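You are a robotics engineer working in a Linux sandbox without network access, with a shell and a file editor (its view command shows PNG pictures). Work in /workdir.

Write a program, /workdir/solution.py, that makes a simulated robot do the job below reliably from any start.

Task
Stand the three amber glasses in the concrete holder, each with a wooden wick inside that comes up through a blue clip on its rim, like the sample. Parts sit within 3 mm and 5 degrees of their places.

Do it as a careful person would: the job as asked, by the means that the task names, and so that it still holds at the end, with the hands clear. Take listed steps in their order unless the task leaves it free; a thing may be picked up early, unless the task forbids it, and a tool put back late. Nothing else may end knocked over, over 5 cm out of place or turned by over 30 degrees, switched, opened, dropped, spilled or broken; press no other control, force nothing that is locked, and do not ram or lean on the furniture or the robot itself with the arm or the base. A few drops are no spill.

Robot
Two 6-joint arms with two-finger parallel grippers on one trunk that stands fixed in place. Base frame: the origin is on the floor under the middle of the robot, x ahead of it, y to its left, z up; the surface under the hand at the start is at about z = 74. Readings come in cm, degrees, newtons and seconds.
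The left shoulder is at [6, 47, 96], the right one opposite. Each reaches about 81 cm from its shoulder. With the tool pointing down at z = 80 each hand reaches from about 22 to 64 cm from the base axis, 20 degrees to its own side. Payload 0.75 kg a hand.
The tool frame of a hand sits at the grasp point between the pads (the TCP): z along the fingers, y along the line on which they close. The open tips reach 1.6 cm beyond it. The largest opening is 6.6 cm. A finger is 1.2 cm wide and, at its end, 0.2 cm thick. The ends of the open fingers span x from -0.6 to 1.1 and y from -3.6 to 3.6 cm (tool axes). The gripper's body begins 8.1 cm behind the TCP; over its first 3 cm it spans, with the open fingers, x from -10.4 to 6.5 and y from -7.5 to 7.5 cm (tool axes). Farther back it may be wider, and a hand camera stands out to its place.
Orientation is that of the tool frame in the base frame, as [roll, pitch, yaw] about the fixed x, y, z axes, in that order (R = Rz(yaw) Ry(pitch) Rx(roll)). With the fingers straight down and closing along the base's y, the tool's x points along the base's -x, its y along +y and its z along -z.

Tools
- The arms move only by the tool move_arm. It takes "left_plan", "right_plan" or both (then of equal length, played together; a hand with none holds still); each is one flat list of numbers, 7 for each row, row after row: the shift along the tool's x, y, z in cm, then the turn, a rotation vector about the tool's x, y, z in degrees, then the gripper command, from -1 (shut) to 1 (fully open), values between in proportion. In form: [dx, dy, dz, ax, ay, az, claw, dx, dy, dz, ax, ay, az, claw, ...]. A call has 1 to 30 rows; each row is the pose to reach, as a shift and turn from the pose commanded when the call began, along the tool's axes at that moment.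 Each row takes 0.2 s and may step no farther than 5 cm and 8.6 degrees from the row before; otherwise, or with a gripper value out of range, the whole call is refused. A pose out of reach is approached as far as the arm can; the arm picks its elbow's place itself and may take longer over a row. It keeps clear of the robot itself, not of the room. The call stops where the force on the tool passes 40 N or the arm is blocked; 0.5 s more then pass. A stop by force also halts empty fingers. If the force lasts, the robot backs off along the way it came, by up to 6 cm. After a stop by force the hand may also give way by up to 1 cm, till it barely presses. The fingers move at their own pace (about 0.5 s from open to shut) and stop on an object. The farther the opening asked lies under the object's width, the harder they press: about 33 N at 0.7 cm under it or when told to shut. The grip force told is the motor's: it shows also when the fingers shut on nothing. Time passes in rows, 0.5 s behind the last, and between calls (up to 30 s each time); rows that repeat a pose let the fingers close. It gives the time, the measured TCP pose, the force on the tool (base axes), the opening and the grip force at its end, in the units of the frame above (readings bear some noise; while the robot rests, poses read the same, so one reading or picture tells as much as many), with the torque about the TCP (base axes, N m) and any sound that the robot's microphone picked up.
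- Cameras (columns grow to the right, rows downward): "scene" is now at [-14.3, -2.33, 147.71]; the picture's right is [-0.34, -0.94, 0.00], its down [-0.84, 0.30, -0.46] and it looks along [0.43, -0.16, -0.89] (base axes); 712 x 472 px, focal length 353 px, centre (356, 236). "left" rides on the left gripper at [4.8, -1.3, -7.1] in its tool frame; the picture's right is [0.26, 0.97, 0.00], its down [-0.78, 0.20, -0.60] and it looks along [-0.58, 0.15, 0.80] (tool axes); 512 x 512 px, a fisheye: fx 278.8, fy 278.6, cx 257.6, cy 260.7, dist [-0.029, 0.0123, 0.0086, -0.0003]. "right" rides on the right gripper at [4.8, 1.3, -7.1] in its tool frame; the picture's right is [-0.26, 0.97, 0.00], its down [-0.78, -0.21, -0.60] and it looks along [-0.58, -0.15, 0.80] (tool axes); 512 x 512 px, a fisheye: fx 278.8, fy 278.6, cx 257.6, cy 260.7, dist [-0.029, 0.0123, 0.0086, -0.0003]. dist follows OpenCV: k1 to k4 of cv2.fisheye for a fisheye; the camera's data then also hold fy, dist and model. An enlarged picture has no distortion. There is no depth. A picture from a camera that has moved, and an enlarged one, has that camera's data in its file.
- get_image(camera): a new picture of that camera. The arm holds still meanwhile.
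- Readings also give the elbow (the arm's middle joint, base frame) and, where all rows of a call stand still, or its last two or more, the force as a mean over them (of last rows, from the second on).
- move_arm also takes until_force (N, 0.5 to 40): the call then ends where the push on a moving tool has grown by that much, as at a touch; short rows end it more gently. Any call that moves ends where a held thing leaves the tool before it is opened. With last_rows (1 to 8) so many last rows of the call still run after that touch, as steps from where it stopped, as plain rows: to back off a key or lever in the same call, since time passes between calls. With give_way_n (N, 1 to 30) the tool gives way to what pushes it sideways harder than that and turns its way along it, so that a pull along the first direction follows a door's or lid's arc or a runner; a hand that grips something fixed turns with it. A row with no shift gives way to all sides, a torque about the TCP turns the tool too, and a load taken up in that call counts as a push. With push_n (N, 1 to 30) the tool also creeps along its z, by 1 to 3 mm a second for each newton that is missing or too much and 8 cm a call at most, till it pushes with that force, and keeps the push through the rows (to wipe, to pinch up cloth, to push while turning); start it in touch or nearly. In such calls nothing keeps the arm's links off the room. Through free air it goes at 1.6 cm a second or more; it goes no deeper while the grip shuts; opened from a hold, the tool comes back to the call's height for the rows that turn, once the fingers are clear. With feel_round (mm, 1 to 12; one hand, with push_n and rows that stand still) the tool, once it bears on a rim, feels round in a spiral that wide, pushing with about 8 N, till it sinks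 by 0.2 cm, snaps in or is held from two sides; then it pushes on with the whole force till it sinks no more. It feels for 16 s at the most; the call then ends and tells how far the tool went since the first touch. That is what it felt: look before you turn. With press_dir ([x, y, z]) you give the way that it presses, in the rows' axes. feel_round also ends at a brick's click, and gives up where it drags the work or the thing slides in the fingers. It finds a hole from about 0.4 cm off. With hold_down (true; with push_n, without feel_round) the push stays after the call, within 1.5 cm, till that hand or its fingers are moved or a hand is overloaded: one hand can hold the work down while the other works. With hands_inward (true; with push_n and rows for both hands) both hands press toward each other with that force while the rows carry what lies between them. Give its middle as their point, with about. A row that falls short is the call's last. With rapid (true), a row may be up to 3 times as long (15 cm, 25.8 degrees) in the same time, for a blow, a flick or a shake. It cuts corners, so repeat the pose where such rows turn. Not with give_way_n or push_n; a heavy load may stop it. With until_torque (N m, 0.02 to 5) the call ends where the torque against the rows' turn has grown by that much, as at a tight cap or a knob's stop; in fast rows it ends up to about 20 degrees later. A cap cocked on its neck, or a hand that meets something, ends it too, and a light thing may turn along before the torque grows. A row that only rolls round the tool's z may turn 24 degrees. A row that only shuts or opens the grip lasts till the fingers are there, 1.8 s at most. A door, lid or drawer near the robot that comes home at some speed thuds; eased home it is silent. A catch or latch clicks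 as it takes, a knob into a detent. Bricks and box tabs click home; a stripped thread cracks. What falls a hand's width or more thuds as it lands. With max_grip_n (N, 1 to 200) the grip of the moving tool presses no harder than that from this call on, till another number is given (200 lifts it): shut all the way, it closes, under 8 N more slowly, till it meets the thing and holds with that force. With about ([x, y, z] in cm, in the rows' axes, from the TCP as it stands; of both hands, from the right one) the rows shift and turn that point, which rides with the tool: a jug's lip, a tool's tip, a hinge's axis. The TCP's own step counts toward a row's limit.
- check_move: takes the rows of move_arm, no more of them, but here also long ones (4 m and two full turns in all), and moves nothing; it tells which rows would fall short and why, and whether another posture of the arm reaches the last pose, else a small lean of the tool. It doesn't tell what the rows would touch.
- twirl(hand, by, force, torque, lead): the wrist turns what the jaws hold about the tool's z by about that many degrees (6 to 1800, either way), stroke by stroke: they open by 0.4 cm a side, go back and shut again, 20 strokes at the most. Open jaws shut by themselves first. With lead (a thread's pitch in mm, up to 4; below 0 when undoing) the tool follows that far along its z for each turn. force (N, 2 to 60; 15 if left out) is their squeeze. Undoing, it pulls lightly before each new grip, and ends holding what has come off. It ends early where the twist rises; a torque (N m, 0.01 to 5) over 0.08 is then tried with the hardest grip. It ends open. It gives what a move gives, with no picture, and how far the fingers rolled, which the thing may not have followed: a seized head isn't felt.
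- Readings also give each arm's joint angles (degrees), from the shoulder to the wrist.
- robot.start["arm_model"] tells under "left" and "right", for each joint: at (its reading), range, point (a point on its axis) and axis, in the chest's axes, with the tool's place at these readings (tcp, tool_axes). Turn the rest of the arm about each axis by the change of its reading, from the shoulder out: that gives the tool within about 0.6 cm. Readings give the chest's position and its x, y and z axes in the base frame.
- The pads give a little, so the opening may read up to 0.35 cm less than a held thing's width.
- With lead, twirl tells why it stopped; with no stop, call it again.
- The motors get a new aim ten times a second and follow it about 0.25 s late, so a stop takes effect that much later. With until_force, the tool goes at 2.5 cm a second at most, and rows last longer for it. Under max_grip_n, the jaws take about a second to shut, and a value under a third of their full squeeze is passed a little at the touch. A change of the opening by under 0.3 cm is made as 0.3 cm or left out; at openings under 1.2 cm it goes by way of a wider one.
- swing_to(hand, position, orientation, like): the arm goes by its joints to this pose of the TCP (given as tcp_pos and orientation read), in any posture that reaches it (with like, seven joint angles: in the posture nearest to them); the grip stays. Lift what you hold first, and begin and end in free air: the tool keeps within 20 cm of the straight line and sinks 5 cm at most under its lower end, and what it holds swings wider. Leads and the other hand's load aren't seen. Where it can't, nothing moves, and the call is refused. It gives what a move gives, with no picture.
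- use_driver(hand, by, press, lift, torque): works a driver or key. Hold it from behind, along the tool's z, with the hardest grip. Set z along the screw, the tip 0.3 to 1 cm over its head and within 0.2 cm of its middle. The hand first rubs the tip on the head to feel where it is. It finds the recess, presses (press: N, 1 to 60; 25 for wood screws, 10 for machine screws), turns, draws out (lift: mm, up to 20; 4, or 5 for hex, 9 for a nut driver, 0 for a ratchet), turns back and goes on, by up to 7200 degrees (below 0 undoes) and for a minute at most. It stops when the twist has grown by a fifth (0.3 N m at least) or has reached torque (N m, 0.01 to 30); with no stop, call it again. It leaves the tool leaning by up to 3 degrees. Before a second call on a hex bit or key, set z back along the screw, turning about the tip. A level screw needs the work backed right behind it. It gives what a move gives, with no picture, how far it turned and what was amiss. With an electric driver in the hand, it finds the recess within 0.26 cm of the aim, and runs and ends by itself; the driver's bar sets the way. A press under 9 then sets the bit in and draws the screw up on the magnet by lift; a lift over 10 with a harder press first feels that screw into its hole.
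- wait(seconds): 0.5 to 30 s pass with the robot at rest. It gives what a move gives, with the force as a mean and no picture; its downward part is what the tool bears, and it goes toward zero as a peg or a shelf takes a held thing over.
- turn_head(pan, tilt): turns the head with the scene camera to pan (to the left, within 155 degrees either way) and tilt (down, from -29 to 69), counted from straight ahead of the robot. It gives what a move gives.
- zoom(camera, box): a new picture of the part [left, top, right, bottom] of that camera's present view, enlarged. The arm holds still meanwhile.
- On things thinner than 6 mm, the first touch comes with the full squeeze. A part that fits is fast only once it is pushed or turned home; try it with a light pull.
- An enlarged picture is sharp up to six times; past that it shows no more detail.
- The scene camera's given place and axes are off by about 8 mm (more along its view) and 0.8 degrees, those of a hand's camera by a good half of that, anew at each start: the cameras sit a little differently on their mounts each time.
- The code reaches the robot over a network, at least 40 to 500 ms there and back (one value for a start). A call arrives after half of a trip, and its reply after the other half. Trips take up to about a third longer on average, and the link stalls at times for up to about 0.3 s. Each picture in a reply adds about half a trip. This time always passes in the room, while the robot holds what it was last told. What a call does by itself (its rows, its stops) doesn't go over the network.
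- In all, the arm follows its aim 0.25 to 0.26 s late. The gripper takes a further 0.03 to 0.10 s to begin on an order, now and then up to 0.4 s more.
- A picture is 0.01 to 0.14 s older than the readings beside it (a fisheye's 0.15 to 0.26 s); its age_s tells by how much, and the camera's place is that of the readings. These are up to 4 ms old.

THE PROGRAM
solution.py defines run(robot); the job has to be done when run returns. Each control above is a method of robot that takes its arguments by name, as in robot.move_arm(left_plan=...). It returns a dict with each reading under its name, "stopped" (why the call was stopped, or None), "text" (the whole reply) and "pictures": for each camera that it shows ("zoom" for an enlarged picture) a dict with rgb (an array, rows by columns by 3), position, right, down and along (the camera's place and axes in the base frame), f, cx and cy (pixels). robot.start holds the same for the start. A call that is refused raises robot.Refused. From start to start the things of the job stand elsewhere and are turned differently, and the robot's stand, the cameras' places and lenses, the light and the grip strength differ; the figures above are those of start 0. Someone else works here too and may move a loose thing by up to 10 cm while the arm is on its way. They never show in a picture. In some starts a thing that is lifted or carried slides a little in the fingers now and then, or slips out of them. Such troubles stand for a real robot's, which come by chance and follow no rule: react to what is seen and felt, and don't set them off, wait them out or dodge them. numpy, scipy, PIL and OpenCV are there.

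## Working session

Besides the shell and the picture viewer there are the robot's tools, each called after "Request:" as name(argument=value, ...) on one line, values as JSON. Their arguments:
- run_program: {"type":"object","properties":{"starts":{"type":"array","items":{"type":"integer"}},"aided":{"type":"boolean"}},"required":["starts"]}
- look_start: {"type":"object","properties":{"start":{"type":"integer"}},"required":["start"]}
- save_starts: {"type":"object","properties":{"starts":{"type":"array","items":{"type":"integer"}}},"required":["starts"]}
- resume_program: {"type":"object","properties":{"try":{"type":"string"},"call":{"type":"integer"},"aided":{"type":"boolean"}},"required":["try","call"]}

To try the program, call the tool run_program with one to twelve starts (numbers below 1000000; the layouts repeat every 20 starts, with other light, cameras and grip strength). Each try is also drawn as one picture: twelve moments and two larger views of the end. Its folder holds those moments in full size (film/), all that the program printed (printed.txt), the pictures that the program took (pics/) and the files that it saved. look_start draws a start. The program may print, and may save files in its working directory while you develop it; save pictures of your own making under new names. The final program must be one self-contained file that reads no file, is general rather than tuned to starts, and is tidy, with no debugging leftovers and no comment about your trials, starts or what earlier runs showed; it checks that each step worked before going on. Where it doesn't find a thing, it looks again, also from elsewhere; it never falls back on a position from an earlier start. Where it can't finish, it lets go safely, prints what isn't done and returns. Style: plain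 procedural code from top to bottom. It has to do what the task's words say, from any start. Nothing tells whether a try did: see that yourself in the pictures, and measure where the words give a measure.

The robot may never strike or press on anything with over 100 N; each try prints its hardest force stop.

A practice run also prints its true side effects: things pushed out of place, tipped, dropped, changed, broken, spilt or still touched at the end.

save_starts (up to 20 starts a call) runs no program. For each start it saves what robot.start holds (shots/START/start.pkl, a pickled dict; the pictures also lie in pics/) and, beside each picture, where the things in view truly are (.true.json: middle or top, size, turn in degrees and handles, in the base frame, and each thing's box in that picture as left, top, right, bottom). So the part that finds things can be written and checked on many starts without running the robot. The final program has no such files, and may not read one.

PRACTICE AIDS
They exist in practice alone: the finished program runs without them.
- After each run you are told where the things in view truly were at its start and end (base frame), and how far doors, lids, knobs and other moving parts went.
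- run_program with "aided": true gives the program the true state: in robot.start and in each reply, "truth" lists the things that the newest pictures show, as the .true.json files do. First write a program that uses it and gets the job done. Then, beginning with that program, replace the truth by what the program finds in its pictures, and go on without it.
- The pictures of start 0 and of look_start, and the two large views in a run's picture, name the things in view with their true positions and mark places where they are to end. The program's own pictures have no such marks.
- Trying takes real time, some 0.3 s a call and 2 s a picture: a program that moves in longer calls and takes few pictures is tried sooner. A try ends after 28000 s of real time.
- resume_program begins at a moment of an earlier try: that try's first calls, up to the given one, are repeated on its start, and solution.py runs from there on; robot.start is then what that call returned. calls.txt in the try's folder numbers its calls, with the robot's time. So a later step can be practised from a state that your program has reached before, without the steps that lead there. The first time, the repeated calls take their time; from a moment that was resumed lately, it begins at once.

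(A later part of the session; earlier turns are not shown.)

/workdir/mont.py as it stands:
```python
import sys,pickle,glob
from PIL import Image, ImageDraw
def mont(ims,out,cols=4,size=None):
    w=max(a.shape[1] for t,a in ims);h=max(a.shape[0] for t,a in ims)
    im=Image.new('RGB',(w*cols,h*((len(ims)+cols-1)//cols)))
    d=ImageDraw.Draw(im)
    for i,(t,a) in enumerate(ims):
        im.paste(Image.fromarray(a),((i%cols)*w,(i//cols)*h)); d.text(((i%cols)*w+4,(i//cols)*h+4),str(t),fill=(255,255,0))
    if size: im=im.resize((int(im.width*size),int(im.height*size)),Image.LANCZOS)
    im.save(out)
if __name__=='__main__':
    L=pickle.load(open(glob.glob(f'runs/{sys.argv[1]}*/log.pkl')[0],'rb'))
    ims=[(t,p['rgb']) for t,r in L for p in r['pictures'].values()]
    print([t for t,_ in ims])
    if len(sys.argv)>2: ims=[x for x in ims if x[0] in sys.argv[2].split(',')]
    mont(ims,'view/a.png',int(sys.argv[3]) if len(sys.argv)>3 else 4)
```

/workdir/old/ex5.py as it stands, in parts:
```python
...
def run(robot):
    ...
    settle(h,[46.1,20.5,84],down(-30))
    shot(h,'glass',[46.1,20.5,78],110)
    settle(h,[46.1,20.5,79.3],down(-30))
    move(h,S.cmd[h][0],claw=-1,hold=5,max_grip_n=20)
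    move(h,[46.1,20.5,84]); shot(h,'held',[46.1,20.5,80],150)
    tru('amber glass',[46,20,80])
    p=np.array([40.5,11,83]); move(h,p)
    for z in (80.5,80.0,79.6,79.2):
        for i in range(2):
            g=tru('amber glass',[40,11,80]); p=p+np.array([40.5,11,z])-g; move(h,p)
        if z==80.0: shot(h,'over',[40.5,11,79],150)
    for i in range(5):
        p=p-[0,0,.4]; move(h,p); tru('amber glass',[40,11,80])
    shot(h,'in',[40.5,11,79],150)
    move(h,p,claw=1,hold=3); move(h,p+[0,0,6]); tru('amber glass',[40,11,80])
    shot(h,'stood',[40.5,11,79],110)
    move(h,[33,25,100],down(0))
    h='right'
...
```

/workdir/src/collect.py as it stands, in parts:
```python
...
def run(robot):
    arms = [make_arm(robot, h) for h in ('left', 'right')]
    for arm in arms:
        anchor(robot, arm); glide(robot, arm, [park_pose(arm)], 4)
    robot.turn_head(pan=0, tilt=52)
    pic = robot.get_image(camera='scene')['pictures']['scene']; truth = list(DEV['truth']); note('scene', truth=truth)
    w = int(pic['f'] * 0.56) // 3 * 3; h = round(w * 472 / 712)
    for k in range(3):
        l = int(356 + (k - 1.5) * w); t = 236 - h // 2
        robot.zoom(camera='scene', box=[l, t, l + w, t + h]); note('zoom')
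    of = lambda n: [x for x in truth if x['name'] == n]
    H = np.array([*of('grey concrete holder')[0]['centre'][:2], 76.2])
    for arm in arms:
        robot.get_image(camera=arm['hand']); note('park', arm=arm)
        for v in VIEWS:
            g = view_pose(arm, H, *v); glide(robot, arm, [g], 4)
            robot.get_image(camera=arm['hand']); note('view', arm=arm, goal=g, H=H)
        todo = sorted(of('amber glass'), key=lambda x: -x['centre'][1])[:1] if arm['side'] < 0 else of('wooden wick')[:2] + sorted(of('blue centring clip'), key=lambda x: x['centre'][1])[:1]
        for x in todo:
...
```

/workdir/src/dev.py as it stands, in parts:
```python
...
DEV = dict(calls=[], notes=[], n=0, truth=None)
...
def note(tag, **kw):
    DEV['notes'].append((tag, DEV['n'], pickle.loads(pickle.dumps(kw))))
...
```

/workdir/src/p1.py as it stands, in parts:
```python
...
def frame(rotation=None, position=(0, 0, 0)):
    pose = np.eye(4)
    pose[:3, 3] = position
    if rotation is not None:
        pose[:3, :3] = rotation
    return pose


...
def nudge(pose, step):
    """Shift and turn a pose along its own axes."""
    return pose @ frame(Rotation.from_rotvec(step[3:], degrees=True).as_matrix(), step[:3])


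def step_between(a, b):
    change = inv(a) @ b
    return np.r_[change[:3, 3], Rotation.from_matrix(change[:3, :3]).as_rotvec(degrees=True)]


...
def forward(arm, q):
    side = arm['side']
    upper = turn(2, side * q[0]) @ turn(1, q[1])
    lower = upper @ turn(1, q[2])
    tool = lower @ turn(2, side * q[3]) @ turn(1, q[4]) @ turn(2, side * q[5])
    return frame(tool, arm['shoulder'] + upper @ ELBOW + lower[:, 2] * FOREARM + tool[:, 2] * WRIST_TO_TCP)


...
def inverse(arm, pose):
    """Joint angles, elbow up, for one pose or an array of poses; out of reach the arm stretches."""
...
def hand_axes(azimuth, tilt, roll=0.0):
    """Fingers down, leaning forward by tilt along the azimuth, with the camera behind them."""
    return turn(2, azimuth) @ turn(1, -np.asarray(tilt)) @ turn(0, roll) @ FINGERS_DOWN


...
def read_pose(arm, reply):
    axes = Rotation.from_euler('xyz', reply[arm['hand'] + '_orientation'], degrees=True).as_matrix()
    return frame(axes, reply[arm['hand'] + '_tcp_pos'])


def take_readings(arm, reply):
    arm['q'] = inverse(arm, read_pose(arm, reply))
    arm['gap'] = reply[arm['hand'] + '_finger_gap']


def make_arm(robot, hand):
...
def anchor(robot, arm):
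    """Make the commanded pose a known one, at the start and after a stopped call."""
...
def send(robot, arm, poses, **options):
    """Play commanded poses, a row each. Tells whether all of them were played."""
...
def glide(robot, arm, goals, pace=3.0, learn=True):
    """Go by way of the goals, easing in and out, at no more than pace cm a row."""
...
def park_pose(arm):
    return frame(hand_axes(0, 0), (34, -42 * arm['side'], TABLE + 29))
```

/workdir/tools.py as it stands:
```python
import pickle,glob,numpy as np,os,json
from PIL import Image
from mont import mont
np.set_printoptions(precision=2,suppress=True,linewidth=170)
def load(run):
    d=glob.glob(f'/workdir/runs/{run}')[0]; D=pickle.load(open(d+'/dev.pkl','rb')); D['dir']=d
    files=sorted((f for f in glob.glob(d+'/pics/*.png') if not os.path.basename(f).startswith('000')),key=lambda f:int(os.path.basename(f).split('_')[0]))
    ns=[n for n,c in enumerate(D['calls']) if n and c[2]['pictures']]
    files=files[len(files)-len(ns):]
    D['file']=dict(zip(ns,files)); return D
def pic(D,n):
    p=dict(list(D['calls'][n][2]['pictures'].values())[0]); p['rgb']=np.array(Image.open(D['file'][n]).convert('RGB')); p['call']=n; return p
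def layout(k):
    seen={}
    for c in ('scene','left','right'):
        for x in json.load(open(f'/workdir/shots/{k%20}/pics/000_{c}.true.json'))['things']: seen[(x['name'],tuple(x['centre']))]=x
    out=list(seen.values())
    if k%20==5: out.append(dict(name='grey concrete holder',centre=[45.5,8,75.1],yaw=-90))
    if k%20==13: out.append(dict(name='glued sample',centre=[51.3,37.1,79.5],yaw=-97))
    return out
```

View /workdir/view/a.png

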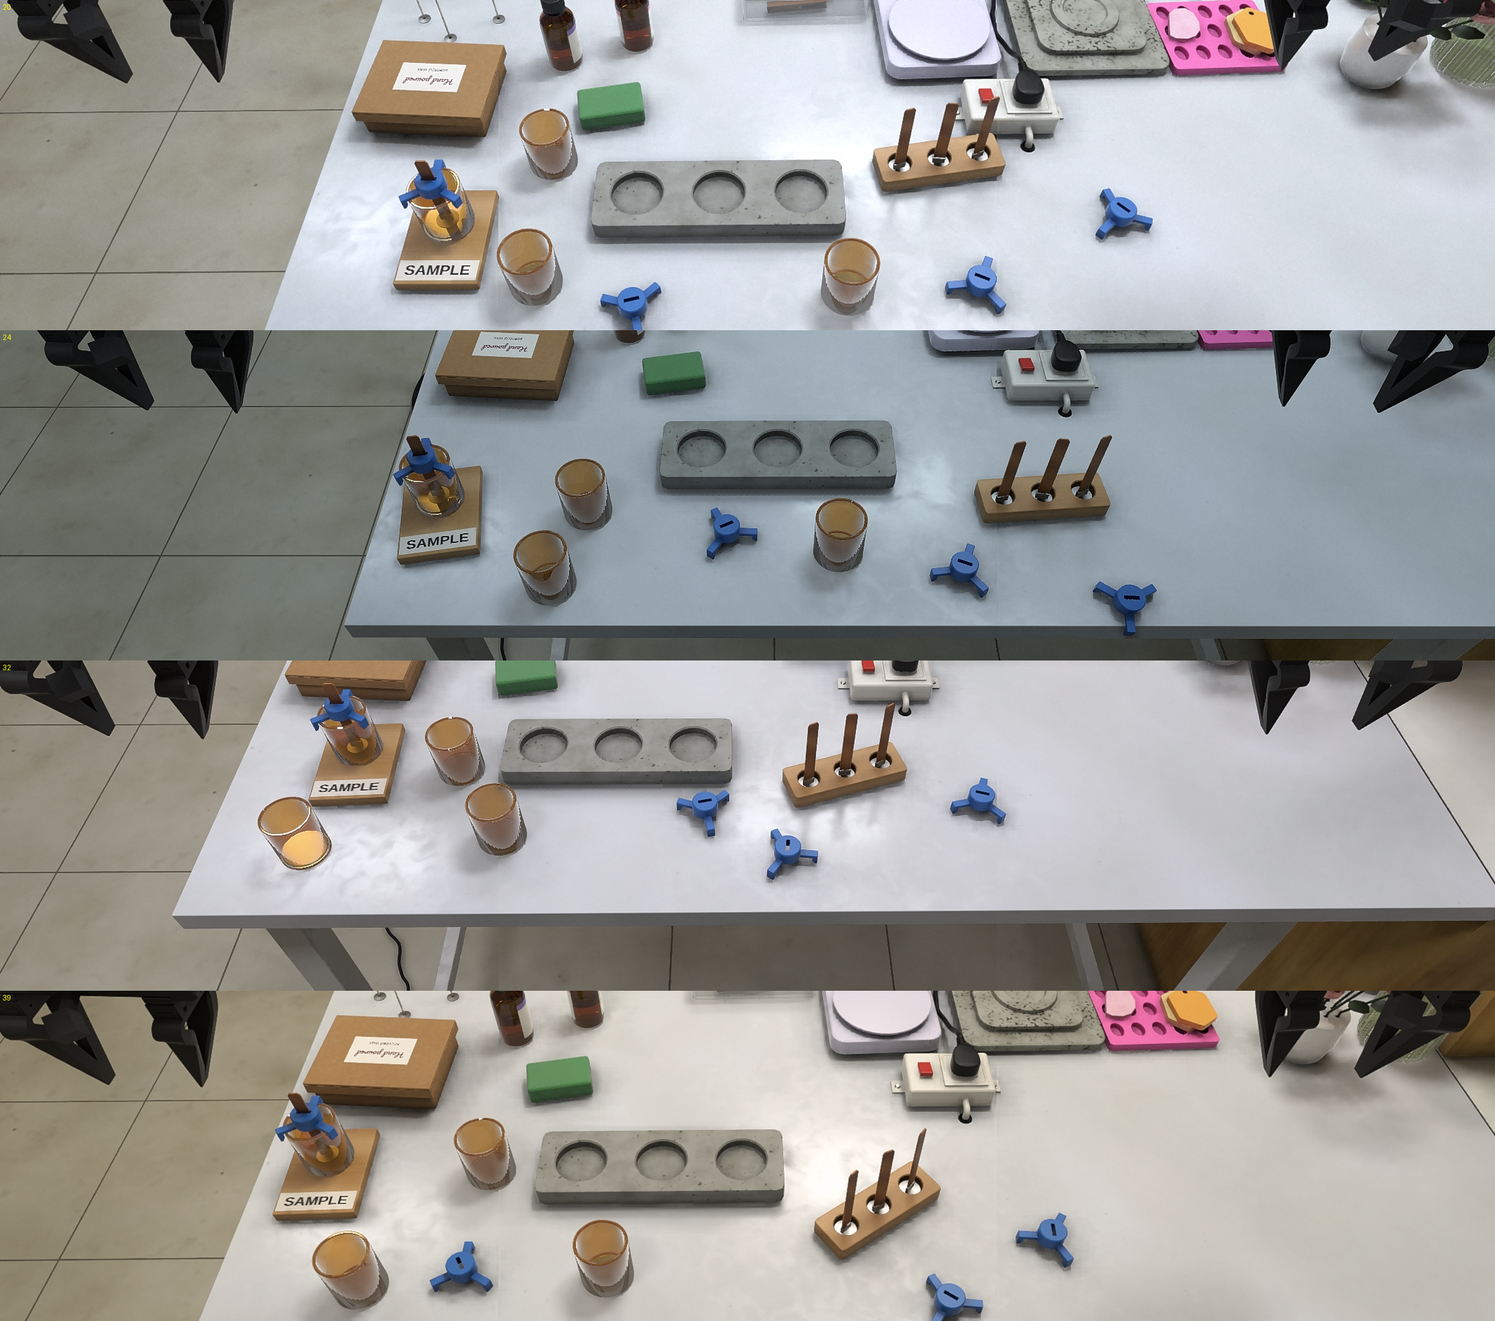

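```bash
cd /workdir && python3 - <<'E'
s=open('src/collect.py').read()
s=s.replace("tilt=52","tilt=53").replace("truth = list(DEV['truth']); note('scene', truth=truth)","note('scene')")
s=s.replace("w = int(pic['f'] * 0.56) // 3 * 3","w = int(pic['f'] * 0.68)").replace("range(3):\n        l = int(356 + (k - 1.5) * w)","range(2):\n        l = int(356 + (k - 1) * w)")
s=s.replace("    of = lambda","    truth = list({(x['name'], tuple(x['centre'])): x for c in DEV['calls'] for x in c[2].get('truth', [])}.values())\n    of = lambda")
open('src/collect.py','w').write(s)
E
cat src/p1.py src/collect.py src/dev.py > solution.py
```

```text
(no output)
```

Request:
run_program(starts=[24,32,40,53,59], aided=true)

```text
start 24: the program ran to its end; ended at 175 s after 73 calls; force stops 0; side effects: none; picture: runs/010_start24/film.png
truly, at the start (base frame, cm): amber glass middle [43.5, 17.9, 76.9], turned -26.0 degrees; wooden wick middle [44.4, -25.2, 79.4], turned -77.0 degrees; blue centring clip middle [40.9, 3.5, 75.1], turned -63.0 degrees; amber glass middle [34.6, 20.5, 76.9], turned -73.0 degrees; wooden wick middle [44.7, -29.4, 79.4], turned -97.0 degrees; blue centring clip middle [36.3, -20.2, 75.1], turned -113.0 degrees; amber glass middle [38.4, -8.0, 76.9], turned 132.0 degrees; wooden wick middle [45.0, -33.5, 79.4], turned -70.0 degrees; blue centring clip middle [31.7, -35.2, 74.7], turned 87.0 degrees; grey concrete holder middle [50.5, -2.0, 75.1], turned -90.0 degrees; wick rack middle [44.7, -29.4, 74.9], turned -85.0 degrees; glued sample middle [42.9, 33.1, 79.5], turned -81.0 degrees; desk socket switch middle [62.3, -30.5, 77.0], turned to 12.0 degrees (shut -12.0, open 12.0); warming table plug middle [62.6, -34.7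, 78.0], turned 90.0 degrees; green felt pad middle [63.0, 10.0, 75.1]; black bottle cap middle [71.0, 16.0, 83.2], turned 74.0 degrees
truly, at the end (base frame, cm): amber glass middle [43.5, 17.9, 76.9], turned -26.0 degrees; wooden wick middle [44.4, -25.2, 79.4], turned -77.0 degrees; blue centring clip middle [40.9, 3.5, 75.1], turned -63.0 degrees; amber glass middle [41.7, 24.0, 76.9], turned -71.0 degrees; wooden wick middle [44.7, -29.4, 79.4], turned -97.0 degrees; blue centring clip middle [36.3, -20.2, 75.1], turned -113.0 degrees; amber glass middle [38.4, -8.0, 76.9], turned 132.0 degrees; wooden wick middle [45.0, -33.5, 79.4], turned -70.0 degrees; blue centring clip middle [31.7, -35.2, 74.7], turned 87.0 degrees; glued sample middle [42.9, 33.1, 79.5], turned -81.0 degrees; wick rack middle [44.7, -29.4, 74.9], turned -85.0 degrees; warming table plug middle [62.6, -34.7, 78.0], turned 90.0 degrees; desk socket switch middle [62.3, -30.5, 77.0], turned to 12.0 degrees (shut -12.0, open 12.0); gift box lid middle [65.0, 29.5, 77.1], turned 86.0 degrees; brown gift box middle [65.0, 29.5, 75.7], turned 86.0 degrees
truly, parts that move: desk socket switch turns from -12 (shut) to 12 (open) degrees: 12 at the start, 12 to 12 on the way, 12 at the end; brown clothes peg jaw turns from 0 (shut) to 12 (open) degrees: -0 at the start, -0 to -0 on the way, -0 at the end
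[(2, 0, 0, 0), (4, 0, 0, 0), (4, -2, -1, -1), (4, 0, 0, 0), (3, 0, 0, 0), (4, 1, 0, 1), (4, -2, 0, -1), (3, 0, 0, 0)]
calls 73 pics 22 cpu 1

start 32: the program ran to its end; ended at 171 s after 75 calls; force stops 0; side effects: none; picture: runs/010_start32/film.png
truly, at the start (base frame, cm): amber glass middle [53.7, 30.3, 76.9], turned -90.0 degrees; wooden wick middle [50.8, -7.7, 79.4], turned -64.0 degrees; blue centring clip middle [46.8, 3.2, 75.1], turned 102.0 degrees; amber glass middle [44.4, 24.3, 76.9], turned -32.0 degrees; wooden wick middle [52.1, -11.7, 79.4], turned -84.0 degrees; blue centring clip middle [41.4, -5.7, 75.1], turned 174.0 degrees; amber glass middle [42.7, 44.1, 76.9], turned 122.0 degrees; wooden wick middle [53.4, -15.7, 79.4], turned -57.0 degrees; blue centring clip middle [48.8, -26.0, 75.1], turned -107.0 degrees; wick rack middle [52.1, -11.7, 74.9], turned -72.0 degrees; grey concrete holder middle [55.5, 13.0, 75.1], turned -90.0 degrees; glued sample middle [54.2, 41.6, 79.5], turned -87.0 degrees; green felt pad middle [68.0, 25.0, 75.1]; desk socket switch middle [67.3, -15.5, 77.0], turned to 12.0 degrees (shut -12.0, open 12.0); warming table plug middle [67.6, -19.7, 78.0], turned 90.0 degrees; black bottle cap middle [76.0, 31.0, 83.2], turned 74.0 degrees
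truly, at the end (base frame, cm): amber glass middle [53.7, 30.3, 76.9], turned -90.0 degrees; wooden wick middle [50.8, -7.7, 79.4], turned -64.0 degrees; blue centring clip middle [46.8, 3.2, 75.1], turned 102.0 degrees; amber glass middle [44.4, 24.3, 76.9], turned -32.0 degrees; wooden wick middle [52.1, -11.7, 79.4], turned -84.0 degrees; blue centring clip middle [41.4, -5.7, 75.1], turned 174.0 degrees; amber glass middle [42.7, 44.1, 76.9], turned 122.0 degrees; wooden wick middle [53.4, -15.7, 79.4], turned -57.0 degrees; blue centring clip middle [48.8, -26.0, 75.1], turned -107.0 degrees; glued sample middle [54.2, 41.6, 79.5], turned -87.0 degrees; gift box lid middle [70.0, 44.5, 77.1], turned 86.0 degrees
truly, parts that move: desk socket switch turns from -12 (shut) to 12 (open) degrees: 12 at the start, 12 to 12 on the way, 12 at the end
[(4, 0, 0, -1), (1, 0, 0, 0), (4, -1, -1, 0), (4, -1, -1, 0), (4, -1, -1, 0), (4, 0, -1, -3), (4, 0, 1, 0), (4, -1, -1, -1)]
calls 75 pics 22 cpu 1

start 40: the program ran to its end; ended at 147 s after 73 calls; force stops 0; side effects: none; picture: runs/010_start40/film.png
truly, at the start (base frame, cm): amber glass middle [46.1, 20.5, 76.9], turned 135.0 degrees; wooden wick middle [44.3, -15.5, 79.4], turned -73.0 degrees; blue centring clip middle [31.0, -21.9, 75.1], turned -115.0 degrees; amber glass middle [30.1, -9.2, 76.9], turned 11.0 degrees; wooden wick middle [45.0, -19.7, 79.4], turned -93.0 degrees; blue centring clip middle [27.8, 10.7, 75.1], turned 104.0 degrees; amber glass middle [31.4, 20.3, 76.9], turned 149.0 degrees; wooden wick middle [45.6, -23.8, 79.4], turned -66.0 degrees; blue centring clip middle [37.7, -36.3, 75.1], turned 42.0 degrees; wick rack middle [45.0, -19.7,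 74.9], turned -81.0 degrees; desk socket switch middle [52.3, -25.5, 77.0], turned to 12.0 degrees (shut -12.0, open 12.0); warming table plug middle [52.6, -29.7, 78.0], turned 90.0 degrees; grey concrete holder middle [40.5, 3.0, 75.1], turned -90.0 degrees; glued sample middle [36.3, 29.7, 79.5], turned -90.0 degrees; green felt pad middle [53.0, 15.0, 75.1]; kitchen scale middle [66.0, -21.8, 75.7], turned 92.0 degrees
truly, at the end (base frame, cm): amber glass middle [46.1, 20.5, 76.9], turned 135.0 degrees; wooden wick middle [44.3, -15.5, 79.4], turned -73.0 degrees; blue centring clip middle [31.0, -21.9, 75.1], turned -115.0 degrees; amber glass middle [30.1, -9.2, 76.9], turned 11.0 degrees; wooden wick middle [45.0, -19.7, 79.4], turned -93.0 degrees; blue centring clip middle [27.8, 10.7, 75.1], turned 104.0 degrees; amber glass middle [31.4, 20.3, 76.9], turned 149.0 degrees; wooden wick middle [45.6, -23.8, 79.4], turned -66.0 degrees; blue centring clip middle [37.7, -36.3, 75.1], turned 42.0 degrees; glued sample middle [36.3, 29.7, 79.5], turned -90.0 degrees; warming table plug middle [52.6, -29.7, 78.0], turned 90.0 degrees; gift box lid middle [55.0, 34.5, 77.1], turned 86.0 degrees; brown gift box middle [55.0, 34.5, 75.7], turned 86.0 degrees; desk socket switch middle [52.3, -25.5, 77.0], turned to 12.0 degrees (shut -12.0, open 12.0); wick rack middle [45.0, -19.7, 74.9], turned -81.0 degrees; black bottle cap middle [61.0, 21.0, 83.2], turned 74.0 degrees
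truly, parts that move: desk socket switch turns from -12 (shut) to 12 (open) degrees: 12 at the start, 12 to 12 on the way, 12 at the end; brown clothes peg jaw turns from 0 (shut) to 12 (open) degrees: -0 at the start, -0 to -0 on the way, -0 at the end; scale tare key slides from 0 (shut) to 2 (open) mm: -0 at the start, -0 to -0 on the way, -0 at the end; scale power key slides from 0 (shut) to 2 (open) mm: -0 at the start, -0 to -0 on the way, -0 at the end
[(4, 0, 0, 0), (4, 1, -1, 1), (4, -2, -1, -1), (4, -1, 0, -1), (4, 1, 0, 1), (4, 1, 0, 0), (2, 0, 0, 0), (1, 0, 0, 0)]
calls 73 pics 22 cpu 1

start 53: the program ran to its end; ended at 148 s after 73 calls; force stops 0; side effects: none; picture: runs/010_start53/film.png
truly, at the start (base frame, cm): amber glass middle [53.7, 27.3, 76.9], turned -112.0 degrees; wooden wick middle [56.2, -14.4, 79.4], turned -82.0 degrees; blue centring clip middle [42.7, -25.4, 75.1], turned 80.0 degrees; amber glass middle [46.8, 6.1, 76.9], turned 162.0 degrees; wooden wick middle [56.2, -18.6, 79.4], turned -102.0 degrees; blue centring clip middle [44.6, -3.7, 75.1], turned -93.0 degrees; amber glass middle [38.3, 17.2, 76.9], turned -60.0 degrees; wooden wick middle [56.2, -22.8, 79.4], turned -75.0 degrees; blue centring clip middle [55.6, -31.8, 75.1], turned 40.0 degrees; grey concrete holder middle [55.5, 3.0, 75.1], turned -90.0 degrees
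truly, at the end (base frame, cm): amber glass middle [53.7, 27.3, 76.9], turned -112.0 degrees; wooden wick middle [56.2, -14.4, 79.4], turned -82.0 degrees; blue centring clip middle [42.7, -25.4, 75.1], turned 80.0 degrees; amber glass middle [46.8, 6.1, 76.9], turned 162.0 degrees; wooden wick middle [56.2, -18.6, 79.4], turned -102.0 degrees; blue centring clip middle [44.6, -3.7, 75.1], turned -93.0 degrees; amber glass middle [38.3, 17.2, 76.9], turned -60.0 degrees; wooden wick middle [56.2, -22.8, 79.4], turned -75.0 degrees; blue centring clip middle [55.6, -31.8, 75.1], turned 40.0 degrees; glued sample middle [51.3, 37.1, 79.5], turned -97.0 degrees; wick rack middle [56.2, -18.6, 74.9], turned -90.0 degrees; warming table plug middle [67.6, -29.7, 78.0], turned 90.0 degrees; gift box lid middle [70.0, 34.5, 77.1], turned 86.0 degrees
truly, parts that move: desk socket switch turns from -12 (shut) to 12 (open) degrees: 12 at the start, 12 to 12 on the way, 12 at the end; brown clothes peg jaw turns from 0 (shut) to 12 (open) degrees: -0 at the start, -0 to -0 on the way, -0 at the end; scale tare key slides from 0 (shut) to 2 (open) mm: -0 at the start, -0 to -0 on the way, -0 at the end
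[(1, 0, 0, -1), (4, 1, 0, 2), (4, -1, 0, -3), (4, 1, 0, 0), (3, 0, 0, 0), (3, 0, 0, -1), (4, 1, 1, 0), (4, 0, -1, 0)]
calls 73 pics 22 cpu 1

start 59: the program ran to its end; ended at 158 s after 73 calls; force stops 0; side effects: none; picture: runs/010_start59/film.png
truly, at the start (base frame, cm): amber glass middle [45.8, 25.8, 76.9], turned -88.0 degrees; wooden wick middle [37.6, -10.3, 79.4], turned -47.0 degrees; blue centring clip middle [33.1, 26.8, 75.1], turned 30.0 degrees; amber glass middle [33.2, 12.7, 76.9], turned -99.0 degrees; wooden wick middle [40.0, -13.7, 79.4], turned -67.0 degrees; blue centring clip middle [36.5, -29.6, 75.1], turned -5.0 degrees; amber glass middle [32.2, 35.8, 76.9], turned 61.0 degrees; wooden wick middle [42.4, -17.2, 79.4], turned -40.0 degrees; blue centring clip middle [28.9, -18.8, 75.1], turned 54.0 degrees; wick rack middle [40.0, -13.8, 74.9], turned -55.0 degrees; grey concrete holder middle [45.5, 8.0, 75.1], turned -90.0 degrees; desk socket switch middle [57.3, -20.5, 77.0], turned to 12.0 degrees (shut -12.0, open 12.0); warming table plug middle [57.6, -24.7, 78.0], turned 90.0 degrees; glued sample middle [45.4, 42.4, 79.5], turned -88.0 degrees; black bottle cap middle [66.0, 26.0, 83.2], turned 74.0 degrees; green felt pad middle [58.0, 20.0, 75.1]
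truly, at the end (base frame, cm): amber glass middle [45.8, 25.8, 76.9], turned -88.0 degrees; wooden wick middle [37.6, -10.3, 79.4], turned -47.0 degrees; blue centring clip middle [33.1, 26.8, 75.1], turned 30.0 degrees; amber glass middle [33.2, 12.7, 76.9], turned -99.0 degrees; wooden wick middle [40.0, -13.7, 79.4], turned -67.0 degrees; blue centring clip middle [36.5, -29.6, 75.1], turned -5.0 degrees; amber glass middle [32.2, 35.8, 76.9], turned 61.0 degrees; wooden wick middle [42.4, -17.2, 79.4], turned -40.0 degrees; blue centring clip middle [28.9, -18.8, 75.1], turned 54.0 degrees; glued sample middle [45.4, 42.4, 79.5], turned -88.0 degrees; gift box lid middle [60.0, 39.5, 77.1], turned 86.0 degrees; brown gift box middle [60.0, 39.5, 75.7], turned 86.0 degrees; warming table plug middle [57.6, -24.7, 78.0], turned 90.0 degrees; wick rack middle [40.0, -13.8, 74.9], turned -55.0 degrees; black bottle cap middle [66.0, 26.0, 83.2], turned 74.0 degrees; desk socket switch middle [57.3, -20.5, 77.0], turned to 12.0 degrees (shut -12.0, open 12.0)
truly, parts that move: desk socket switch turns from -12 (shut) to 12 (open) degrees: 12 at the start, 12 to 12 on the way, 12 at the end; scale power key slides from 0 (shut) to 2 (open) mm: -0 at the start, -0 to -0 on the way, -0 at the end
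[(4, -2, 0, 0), (1, 0, 0, -1), (4, 1, 0, -1), (1, 0, 0, 0), (4, 1, 0, 0), (4, 0, 1, 0), (4, 0, 0, 0), (4, 1, 0, 0)]
calls 73 pics 22 cpu 1
```

```bash
cd /workdir && cat > an_lag.py <<'E'
from tools import *
import sys
exec(open('src/p1.py').read())
D=load(sys.argv[1])
class R: start=D['calls'][0][2]
arms={h:make_arm(R,h) for h in('left','right')}
a,b=int(sys.argv[2]),int(sys.argv[3])
for n,(name,kw,r) in enumerate(D['calls']):
    if name=='swing_to':
        arm=arms[kw['hand']]; arm['sent']=frame(Rotation.from_euler('xyz',kw['orientation'],degrees=True).as_matrix(),kw['position']); take_readings(arm,r)
    if name=='move_arm':
        h=list(kw)[0][:-5]; arm=arms[h]; rows=np.reshape(kw[h+'_plan'],(-1,7)); P=np.array([nudge(arm['sent'],x[:6]) for x in rows]); Q=inverse(arm,P); q0=arm['q']; arm['sent']=P[-1]; take_readings(arm,r)
        if a<=n<=b and len(Q)>1: print(n,h[0],len(rows),'lead',Q[-2]-Q[-1],'ask',Q[-2]-q0,'moved',arm['q']-q0,'lag',Q[-2]-arm['q'])
E
python3 an_lag.py 010_start32 20 60 | cut -c1-230
```

```text
20 l 30 lead [-0.   -1.01 -0.4  -0.    1.4  -0.  ] ask [-19.76 -37.67  76.03  -9.39 -49.46  66.87] moved [-19.32 -36.68  76.84  -9.72 -50.89  67.2 ] lag [-0.43 -0.99 -0.81  0.33  1.44 -0.33]
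21 l 4 lead [-0.26  0.66  0.37 -0.12 -0.11  0.33] ask [-0.43  0.02 -0.41  0.33  0.04 -0.33] moved [-0.03  0.05 -0.12  0.22  0.56 -0.22] lag [-0.4  -0.04 -0.3   0.11 -0.52 -0.11]
23 l 7 lead [-0.3   0.6  -0.32  0.04 -0.29 -0.2 ] ask [-0.57  0.93 -1.22  0.47 -2.13 -0.93] moved [-0.31  1.26 -0.42  0.55 -2.14 -0.77] lag [-0.27 -0.33 -0.8  -0.09  0.01 -0.16]
24 l 6 lead [ 0.28 -0.55  0.27  0.07  0.2   0.06] ask [ 0.36 -1.59 -0.16 -0.18  0.71  0.26] moved [ 0.26 -0.41  0.05 -0.35  0.46  0.55] lag [ 0.1  -1.19 -0.21  0.16  0.25 -0.29]
25 l 6 lead [-0.22  0.5   0.29 -0.1   0.18  0.01] ask [-0.46 -0.09 -0.17  0.02  0.24 -0.41] moved [-0.33  0.27 -0.1   0.28  0.23 -0.75] lag [-0.13 -0.36 -0.07 -0.26  0.01  0.34]
26 l 6 lead [ 0.19 -0.47  0.32  0.14 -0.22 -0.13] ask [ 0.31 -1.36 -0.02 -0.06 -0.39  0.33] moved [ 0.23 -0.03  0.05 -0.42  0.08  0.78] lag [ 0.08 -1.33 -0.06  0.36 -0.47 -0.45]
27 l 6 lead [-0.18  0.5   0.34 -0.18 -0.25  0.17] ask [-0.55  0.02  0.15  0.23 -1.1  -0.6 ] moved [-0.3   0.35  0.09  0.21 -0.64 -0.56] lag [-0.25 -0.34  0.07  0.02 -0.46 -0.04]
28 l 10 lead [-0.04 -0.53 -0.34 -0.07  0.24 -0.  ] ask [ -0.14 -14.24 -10.21   0.05  22.55  -0.12] moved [ -0.08 -13.29  -9.35   0.22  22.84  -0.02] lag [-0.05 -0.95 -0.87 -0.17 -0.29 -0.1 ]
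29 l 10 lead [ 0.26 -0.55 -0.36  0.03  0.15  0.18] ask [  6.13 -11.31  -6.98  -0.18  31.37  10.48] moved [  5.97 -10.6   -6.12  -0.13  31.3   10.18] lag [ 0.16 -0.71 -0.86 -0.06  0.07  0.29]
31 r 24 lead [ 0.29  0.73 -0.41  0.16  0.11 -0.33] ask [ 38.94  48.97 -46.85   0.91 -28.71 -12.57] moved [ 38.67  49.45 -45.61   0.74 -29.04 -12.4 ] lag [ 0.27 -0.48 -1.23  0.17  0.33 -0.17]
33 r 20 lead [-0.29  0.68 -0.53  0.16  0.18 -0.31] ask [-35.73  14.   -25.02  39.42  35.67 -90.38] moved [-35.45  14.35 -23.91  38.86  35.42 -89.99] lag [-0.28 -0.34 -1.11  0.57  0.25 -0.39]
35 r 15 lead [ 0.29  0.63 -0.71 -0.19 -0.3   0.29] ask [ 25.46 -10.88  20.32 -20.46 -37.43  52.22] moved [ 24.95  -9.84  21.21 -20.01 -37.05  51.31] lag [ 0.51 -1.04 -0.88 -0.45 -0.38  0.91]
37 r 17 lead [ 0.3   0.65 -0.66 -0.22  0.24  0.39] ask [ 25.49  -8.35  -1.47 -36.39  13.64  83.47] moved [ 25.32  -7.33  -1.03 -36.15  13.68  83.08] lag [ 0.17 -1.03 -0.45 -0.24 -0.04  0.38]
39 r 14 lead [ 0.29  0.56 -0.55 -0.22  0.19  0.37] ask [ 23.81  16.46 -21.32 -23.6   23.77  49.98] moved [ 23.55  16.71 -19.82 -23.08  23.45  49.78] lag [ 0.26 -0.25 -1.5  -0.51  0.31  0.2 ]
41 r 30 lead [ 0.88 -1.15  2.21  0.2  -2.    2.7 ] ask [ -48.88   -7.88    4.72   54.84   -5.13 -164.16] moved [ -49.59   -6.15    3.24   54.56   -3.08 -166.18] lag [ 0.71 -1.72  1.48  0.28 -2.04  2.02]
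42 r 12 lead [-0.32  0.59 -0.72  0.11 -0.29 -0.42] ask [-1.73  7.35 -5.31  0.1  -2.22 -6.93] moved [-1.49  7.47 -3.23 -0.19 -2.64 -6.84] lag [-0.24 -0.12 -2.08  0.29  0.42 -0.09]
44 r 6 lead [-0.31  0.7  -1.03  0.31 -0.02 -0.19] ask [-0.33  0.98 -3.38  0.51  0.78  0.04] moved [-0.02  1.67 -1.82  0.06  0.52  0.11] lag [-0.31 -0.69 -1.56  0.46  0.26 -0.08]
45 r 6 lead [-0.32 -0.62  0.97  0.33  0.03 -0.36] ask [-0.35 -2.22  0.59  0.52  0.3  -0.25] moved [-0.07 -0.13  0.95  0.11  0.35  0.  ] lag [-0.28 -2.1  -0.36  0.41 -0.05 -0.26]
46 r 7 lead [ 0.03 -0.8  -0.71 -0.31  0.03 -0.39] ask [ 0.07 -2.46 -2.3  -0.25 -0.05 -0.33] moved [-0.01 -0.48 -0.7  -0.31 -0.56  0.03] lag [ 0.07 -1.99 -1.6   0.06  0.51 -0.36]
47 r 6 lead [ 0.07  0.78  0.68  0.33 -0.09 -0.41] ask [ 0.12 -0.38 -0.18  0.7   0.45 -0.44] moved [ 0.04  0.38 -0.42  0.13  0.84 -0.06] lag [ 0.08 -0.76  0.23  0.57 -0.4  -0.38]
48 r 6 lead [ 0.32  0.73  0.8   0.34  0.22 -0.42] ask [ 0.45 -0.47  0.31  0.61 -0.45 -0.35] moved [ 0.12 -0.06  0.4   0.34 -0.79 -0.1 ] lag [ 0.33 -0.41 -0.09  0.27  0.33 -0.25]
49 r 6 lead [-0.22  0.75 -0.77 -0.32  0.2   0.41] ask [-0.23 -0.36 -1.67 -0.43  0.28  0.59] moved [-0.01  0.95 -1.86 -0.26  0.67  0.44] lag [-0.22 -1.31  0.19 -0.17 -0.38  0.16]
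50 r 6 lead [-0.12 -0.72  0.8   0.3   0.12 -0.25] ask [-0.11 -2.82  1.76  0.47 -0.52 -0.67] moved [ 0.02 -0.52  1.75  0.05 -0.43 -0.49] lag [-0.13 -2.3   0.01  0.42 -0.08 -0.18]
51 r 6 lead [-0.25 -0.76  0.8   0.09  0.08  0.24] ask [-0.26 -2.39  0.03  0.21 -0.16  0.32] moved [-0.02 -0.28  0.11 -0.04 -0.08  0.22] lag [-0.24 -2.11 -0.08  0.25 -0.08  0.1 ]
52 r 8 lead [-0.12 -0.74 -0.81 -0.12 -0.05  0.22] ask [-0.11 -8.7  -1.28 -0.01  5.81  1.68] moved [-0.02 -6.13 -0.93 -0.1   6.64  1.39] lag [-0.09 -2.57 -0.36  0.09 -0.83  0.29]
53 r 16 lead [-0.32  0.74  0.67  0.31 -0.02 -0.31] ask [ -8.33  -5.06  23.32  16.01 -25.     1.18] moved [ -8.04  -4.65  23.72  15.72 -25.1    1.16] lag [-0.29 -0.41 -0.4   0.29  0.1   0.02]
55 r 6 lead [-0.33  0.76 -0.52  0.29 -0.   -0.26] ask [-0.42  0.42 -2.16  0.37 -0.21 -0.19] moved [-0.18  1.11 -1.54  0.04 -0.03 -0.06] lag [-0.24 -0.7  -0.62  0.33 -0.19 -0.12]
56 r 6 lead [ 0.32 -0.72  0.21  0.23 -0.04 -0.27] ask [ 0.43 -2.26  0.45  0.29 -0.33 -0.18] moved [ 0.25 -0.37  0.92  0.06 -0.29 -0.23] lag [ 0.18 -1.9  -0.46  0.23 -0.04  0.05]
57 r 6 lead [-0.23  0.68 -0.17 -0.18  0.01  0.26] ask [-0.48 -0.46 -0.89 -0.18  0.02  0.62] moved [-0.21  0.04 -0.11 -0.31  0.23  0.5 ] lag [-0.27 -0.5  -0.78  0.13 -0.21  0.11]
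58 r 6 lead [-0.03  0.69 -0.18  0.3  -0.04 -0.09] ask [-0.06 -0.48 -0.8   0.61 -0.27 -0.41] moved [-0.01  0.02 -0.06  0.1   0.02 -0.2 ] lag [-0.06 -0.49 -0.74  0.51 -0.28 -0.21]
59 r 6 lead [ 0.23  0.69 -0.18  0.32 -0.06 -0.12] ask [ 0.34 -0.14 -0.8   0.63 -0.67 -0.29] moved [ 0.07  0.5   0.13  0.17 -0.94 -0.04] lag [ 0.28 -0.64 -0.93  0.46  0.27 -0.25]
60 r 6 lead [ 0.25 -0.68 -0.21  0.33  0.03 -0.14] ask [ 0.31 -2.03 -0.99  0.49  0.45 -0.3 ] moved [ 0.15 -0.09  0.08  0.23  0.04 -0.39] lag [ 0.16 -1.94 -1.07  0.26  0.41  0.09]
```

```bash
cd /workdir && cat > an_lag2.py <<'E'
from tools import *
import sys
exec(open('src/p1.py').read())
def samples(run):
    D=load(run)
    class R: start=D['calls'][0][2]
    arms={h:make_arm(R,h) for h in('left','right')}; out=[]; prev={}
    for n,(name,kw,r) in enumerate(D['calls']):
        if name=='swing_to':
            h=kw['hand']; arm=arms[h]; arm['sent']=frame(Rotation.from_euler('xyz',kw['orientation'],degrees=True).as_matrix(),kw['position']); prev[h]=np.delete(r[h+'_joint angles'],2)
        if name=='move_arm':
            h=list(kw)[0][:-5]; arm=arms[h]; rows=np.reshape(kw[h+'_plan'],(-1,7)); P=np.array([nudge(arm['sent'],x[:6]) for x in rows]); Q=inverse(arm,P); arm['sent']=P[-1]
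            q=np.delete(r[h+'_joint angles'],2); out.append(dict(n=n,h=h,Q=Q,q=q,q0=prev[h],T=read_pose(arm,r),arm=arm,next=D['calls'][n+1])); prev[h]=q
    return out
if __name__=='__main__':
    for run in('010_start32','010_start24','010_start40'):
        S=samples(run)
        for h in('left','right'):
            e=np.array([step_between(forward(s['arm'],s['q']),s['T']) for s in S if s['h']==h]); print(run,h,'fk vs tcp mean',e.mean(0),'sd',e.std(0).round(3).tolist())
            M=[(inv(s['T'])@frame(np.stack([p['right'],p['down'],p['along']],1),p['position'])) for s in S if s['h']==h for p in s['next'][2]['pictures'].values()]
            e=np.array([step_between(s['arm']['mount'] ,m) for m,s in zip(M,[[s for s in S if s['h']==h][0]]*99)]); print('   cam',e.mean(0),e.std(0).round(3).tolist())
    for s in samples('010_start32'):
        Q=s['Q']
        if 23<=s['n']<=27 or 44<=s['n']<=60: print(s['n'],'lead',Q[-2]-Q[-1],'moved',s['q']-s['q0'],'lag',Q[-2]-s['q'],s['q'][[2,4]])
E
python3 an_lag2.py
```

```text
Traceback (most recent call last):
  File "/workdir/an_lag2.py", line 17, in <module>
    S=samples(run)
  File "/workdir/an_lag2.py", line 13, in samples
    q=np.delete(r[h+'_joint angles'],2); out.append(dict(n=n,h=h,Q=Q,q=q,q0=prev[h],T=read_pose(arm,r),arm=arm,next=D['calls'][n+1])); prev[h]=q
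                                                                                                                    ~~~~~~~~~~^^^^^
IndexError: list index out of range
```

```bash
cd /workdir && sed -i "s/next=D\['calls'\]\[n+1\]/next=D['calls'][min(n+1,len(D['calls'])-1)]/" an_lag2.py && python3 an_lag2.py
```

```text
010_start32 left fk vs tcp mean [-0.01 -0.01 -0.    0.01 -0.06 -0.02] sd [0.026, 0.025, 0.021, 0.044, 0.061, 0.045]
   cam [-11.26  -2.31  -1.71   0.23  -2.51   3.37] [27.564, 5.884, 4.133, 0.328, 6.149, 8.283]
010_start32 right fk vs tcp mean [-0.01 -0.    0.   -0.   -0.05  0.04] sd [0.022, 0.029, 0.03, 0.046, 0.041, 0.044]
   cam [ 0.   -0.02  0.    0.02  0.04  0.01] [0.021, 0.028, 0.033, 0.117, 0.052, 0.054]
010_start24 left fk vs tcp mean [ 0.01  0.01  0.    0.   -0.02 -0.07] sd [0.024, 0.026, 0.03, 0.037, 0.065, 0.039]
   cam [-11.26  -2.48  -1.78   0.08  -2.54   3.52] [27.536, 6.143, 4.214, 0.17, 6.264, 8.384]
010_start24 right fk vs tcp mean [-0.01  0.    0.   -0.01 -0.04  0.05] sd [0.025, 0.025, 0.024, 0.04, 0.045, 0.057]
   cam [-0.01 -0.02  0.02 -0.01  0.    0.04] [0.016, 0.015, 0.01, 0.042, 0.033, 0.047]
010_start40 left fk vs tcp mean [-0.02  0.   -0.   -0.   -0.05 -0.03] sd [0.023, 0.023, 0.019, 0.049, 0.05, 0.052]
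   cam [-11.19  -2.48  -1.87   0.11  -2.6    3.36] [27.506, 6.158, 4.383, 0.291, 6.272, 8.377]
010_start40 right fk vs tcp mean [-0.   -0.    0.    0.01 -0.04  0.04] sd [0.026, 0.026, 0.032, 0.057, 0.048, 0.044]
   cam [-0.02 -0.03  0.01  0.1  -0.07 -0.07] [0.011, 0.027, 0.028, 0.073, 0.06, 0.043]
23 lead [-0.3   0.6  -0.32  0.04 -0.29 -0.2 ] moved [-0.4  1.2 -0.4  0.6 -2.1 -0.9] lag [-0.2  -0.32 -0.78 -0.11 -0.11 -0.03] [125.9  29.1]
24 lead [ 0.28 -0.55  0.27  0.07  0.2   0.06] moved [ 0.3 -0.4  0.  -0.3  0.5  0.6] lag [ 0.13 -1.19 -0.15  0.09  0.08 -0.21] [125.9  29.6]
25 lead [-0.22  0.5   0.29 -0.1   0.18  0.01] moved [-0.3  0.3  0.   0.2  0.1 -0.7] lag [-0.13 -0.39 -0.11 -0.25 -0.03  0.37] [125.9  29.7]
26 lead [ 0.19 -0.47  0.32  0.14 -0.22 -0.13] moved [ 0.2 -0.1  0.  -0.3  0.1  0.6] lag [ 0.11 -1.29 -0.05  0.24 -0.53 -0.24] [125.9  29.8]
27 lead [-0.18  0.5   0.34 -0.18 -0.25  0.17] moved [-0.3  0.4  0.1  0.  -0.6 -0.3] lag [-0.23 -0.34  0.06  0.11 -0.55 -0.09] [126.   29.2]
44 lead [-0.31  0.7  -1.03  0.31 -0.02 -0.19] moved [ 0.   1.7 -1.8  0.   0.5  0.1] lag [-0.3  -0.66 -1.61  0.51  0.31 -0.04] [40.1 84.7]
45 lead [-0.32 -0.62  0.97  0.33  0.03 -0.36] moved [-0.1 -0.1  0.8  0.1  0.4  0. ] lag [-0.24 -2.09 -0.26  0.47 -0.05 -0.22] [40.9 85.1]
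46 lead [ 0.03 -0.8  -0.71 -0.31  0.03 -0.39] moved [ 0.1 -0.5 -0.5 -0.3 -0.6  0. ] lag [ 0.01 -1.96 -1.71  0.11  0.55 -0.29] [40.4 84.5]
47 lead [ 0.07  0.78  0.68  0.33 -0.09 -0.41] moved [ 0.   0.4 -0.6  0.1  0.9  0. ] lag [ 0.05 -0.76  0.31  0.65 -0.41 -0.37] [39.8 85.4]
48 lead [ 0.32  0.73  0.8   0.34  0.22 -0.42] moved [ 0.1  0.   0.3  0.3 -0.7  0. ] lag [ 0.32 -0.47  0.09  0.39  0.23 -0.34] [40.1 84.7]
49 lead [-0.22  0.75 -0.77 -0.32  0.2   0.41] moved [ 0.   0.9 -1.7 -0.2  0.6  0.3] lag [-0.23 -1.32  0.2  -0.11 -0.42  0.2 ] [38.4 85.3]
50 lead [-0.12 -0.72  0.8   0.3   0.12 -0.25] moved [ 0.  -0.5  1.7  0.1 -0.4 -0.5] lag [-0.13 -2.33  0.07  0.43 -0.16 -0.12] [40.1 84.9]
51 lead [-0.25 -0.76  0.8   0.09  0.08  0.24] moved [ 0.  -0.2  0.1 -0.1 -0.1  0.3] lag [-0.26 -2.22 -0.01  0.32 -0.13  0.08] [40.2 84.8]
52 lead [-0.12 -0.74 -0.81 -0.12 -0.05  0.22] moved [ 0.  -6.2 -0.9 -0.1  6.6  1.4] lag [-0.12 -2.6  -0.31  0.16 -0.85  0.26] [39.3 91.4]
53 lead [-0.32  0.74  0.67  0.31 -0.02 -0.31] moved [ -8.1  -4.7  23.7  15.7 -25.    1.2] lag [-0.27 -0.4  -0.34  0.38 -0.01 -0.05] [63.  66.4]
55 lead [-0.33  0.76 -0.52  0.29 -0.   -0.26] moved [-0.1  1.1 -1.5  0.  -0.2 -0.1] lag [-0.3  -0.67 -0.6   0.46 -0.13 -0.16] [61.5 66.2]
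56 lead [ 0.32 -0.72  0.21  0.23 -0.04 -0.27] moved [ 0.2 -0.3  0.9  0.1 -0.2 -0.3] lag [ 0.17 -1.94 -0.42  0.31 -0.07  0.09] [62.4 66. ]
57 lead [-0.23  0.68 -0.17 -0.18  0.01  0.26] moved [-0.2  0.  -0.1 -0.3  0.2  0.6] lag [-0.29 -0.5  -0.74  0.2  -0.21  0.05] [62.3 66.2]
58 lead [-0.03  0.69 -0.18  0.3  -0.04 -0.09] moved [ 0.   0.   0.   0.1  0.  -0.2] lag [-0.08 -0.48 -0.77  0.57 -0.27 -0.27] [62.3 66.2]
59 lead [ 0.23  0.69 -0.18  0.32 -0.06 -0.12] moved [ 0.1  0.5  0.1  0.2 -0.9 -0.1] lag [ 0.23 -0.62 -0.93  0.49  0.25 -0.26] [62.4 65.3]
60 lead [ 0.25 -0.68 -0.21  0.33  0.03 -0.14] moved [ 0.1  0.   0.   0.2  0.1 -0.4] lag [ 0.16 -2.01 -0.99  0.32  0.32  0.09] [62.4 65.4]
```

```bash
cd /workdir && cat > src/stairs.py <<'E'
def run(robot):
    arms = [make_arm(robot, h) for h in ('left', 'right')]
    for arm in arms:
        anchor(robot, arm); glide(robot, arm, [park_pose(arm)], 4)
    arm = arms[1]
    glide(robot, arm, [frame(hand_axes(45, 20), (48, -5, 92))], 4)
    q0 = inverse(arm, arm['sent']); out = []
    for j, st in ((0, .12), (1, .35), (2, .3), (3, .15), (4, .15)):
        for k in list(range(1, 7)) + list(range(5, -7, -1)) + list(range(-5, 1)):
            q = q0.copy(); q[j] += k * st
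            send(robot, arm, [forward(arm, q)] * 2); r = DEV['calls'][-1][2]
            out.append((j, q - q0, np.delete(r['right_joint angles'], 2) - q0, arm['q'] - q0))
    note('stairs', out=out, q0=q0)
E
cat src/p1.py src/stairs.py src/dev.py > solution.py
```

```text
(no output)
```

Request:
run_program(starts=[32], aided=true)

```text
start 32: the program ran to its end; ended at 163 s after 125 calls; force stops 0; side effects: none; picture: runs/011_start32/film.png
truly, at the start (base frame, cm): amber glass middle [53.7, 30.3, 76.9], turned -90.0 degrees; wooden wick middle [50.8, -7.7, 79.4], turned -64.0 degrees; blue centring clip middle [46.8, 3.2, 75.1], turned 102.0 degrees; amber glass middle [44.4, 24.3, 76.9], turned -32.0 degrees; wooden wick middle [52.1, -11.7, 79.4], turned -84.0 degrees; blue centring clip middle [41.4, -5.7, 75.1], turned 174.0 degrees; amber glass middle [42.7, 44.1, 76.9], turned 122.0 degrees; wooden wick middle [53.4, -15.7, 79.4], turned -57.0 degrees; blue centring clip middle [48.8, -26.0, 75.1], turned -107.0 degrees; wick rack middle [52.1, -11.7, 74.9], turned -72.0 degrees; grey concrete holder middle [55.5, 13.0, 75.1], turned -90.0 degrees; glued sample middle [54.2, 41.6, 79.5], turned -87.0 degrees; green felt pad middle [68.0, 25.0, 75.1]; desk socket switch middle [67.3, -15.5, 77.0], turned to 12.0 degrees (shut -12.0, open 12.0); warming table plug middle [67.6, -19.7, 78.0], turned 90.0 degrees; black bottle cap middle [76.0, 31.0, 83.2], turned 74.0 degrees
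truly, at the end (base frame, cm): amber glass middle [53.7, 30.3, 76.9], turned -90.0 degrees; wooden wick middle [50.8, -7.7, 79.4], turned -64.0 degrees; blue centring clip middle [46.8, 3.2, 75.1], turned 102.0 degrees; amber glass middle [44.4, 24.3, 76.9], turned -32.0 degrees; wooden wick middle [52.1, -11.7, 79.4], turned -84.0 degrees; blue centring clip middle [41.4, -5.7, 75.1], turned 174.0 degrees; amber glass middle [42.7, 44.1, 76.9], turned 122.0 degrees; wooden wick middle [53.4, -15.7, 79.4], turned -57.0 degrees; blue centring clip middle [48.8, -26.0, 75.1], turned -107.0 degrees; wick rack middle [52.1, -11.7, 74.9], turned -72.0 degrees; grey concrete holder middle [55.5, 13.0, 75.1], turned -90.0 degrees; desk socket switch middle [67.3, -15.5, 77.0], turned to 12.0 degrees (shut -12.0, open 12.0); warming table plug middle [67.6, -19.7, 78.0], turned 90.0 degrees; glued sample middle [54.2, 41.6, 79.5], turned -87.0 degrees; kitchen scale middle [81.0, -11.7, 75.7], turned 92.0 degrees; green felt pad middle [68.0, 25.0, 75.1]
truly, parts that move: desk socket switch turns from -12 (shut) to 12 (open) degrees: 12 at the start, 12 to 12 on the way, 12 at the end
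calls 125 pics 3 cpu 0
```

```bash
cd /workdir && cat > plot.py <<'E'
import numpy as np,cv2
def panel(series,w=330,h=170,title=''):
    im=np.full((h,w,3),255,np.uint8); a=np.concatenate(series); lo,hi=a.min()-.05,a.max()+.05
    for s,c in zip(series,((0,0,255),(255,0,0),(0,150,0),(200,0,200))):
        P=np.stack([np.linspace(5,w-5,len(s)),(h-5)-(np.array(s)-lo)/(hi-lo)*(h-20)],1).astype(np.int32); cv2.polylines(im,[P],False,c,1,cv2.LINE_AA)
    cv2.putText(im,f'{title} {lo:.2f}..{hi:.2f}',(3,12),0,.4,(0,0,0)); return im
E
python3 - <<'E'
from tools import *
from plot import panel
D=load('011*'); n=D['notes'][0][2]; o=n['out']; print(n['q0'])
c=np.array([x[1] for x in o]);q=np.array([x[2] for x in o]);qi=np.array([x[3] for x in o])
Image.fromarray(np.concatenate([panel([c[:,j],q[:,j],qi[:,j]],1100,150,f'q{j+1}') for j in range(6)])).save('view/a.png')
E
```

```text
[44.93 36.88 62.98  0.   59.1  -0.09]
```

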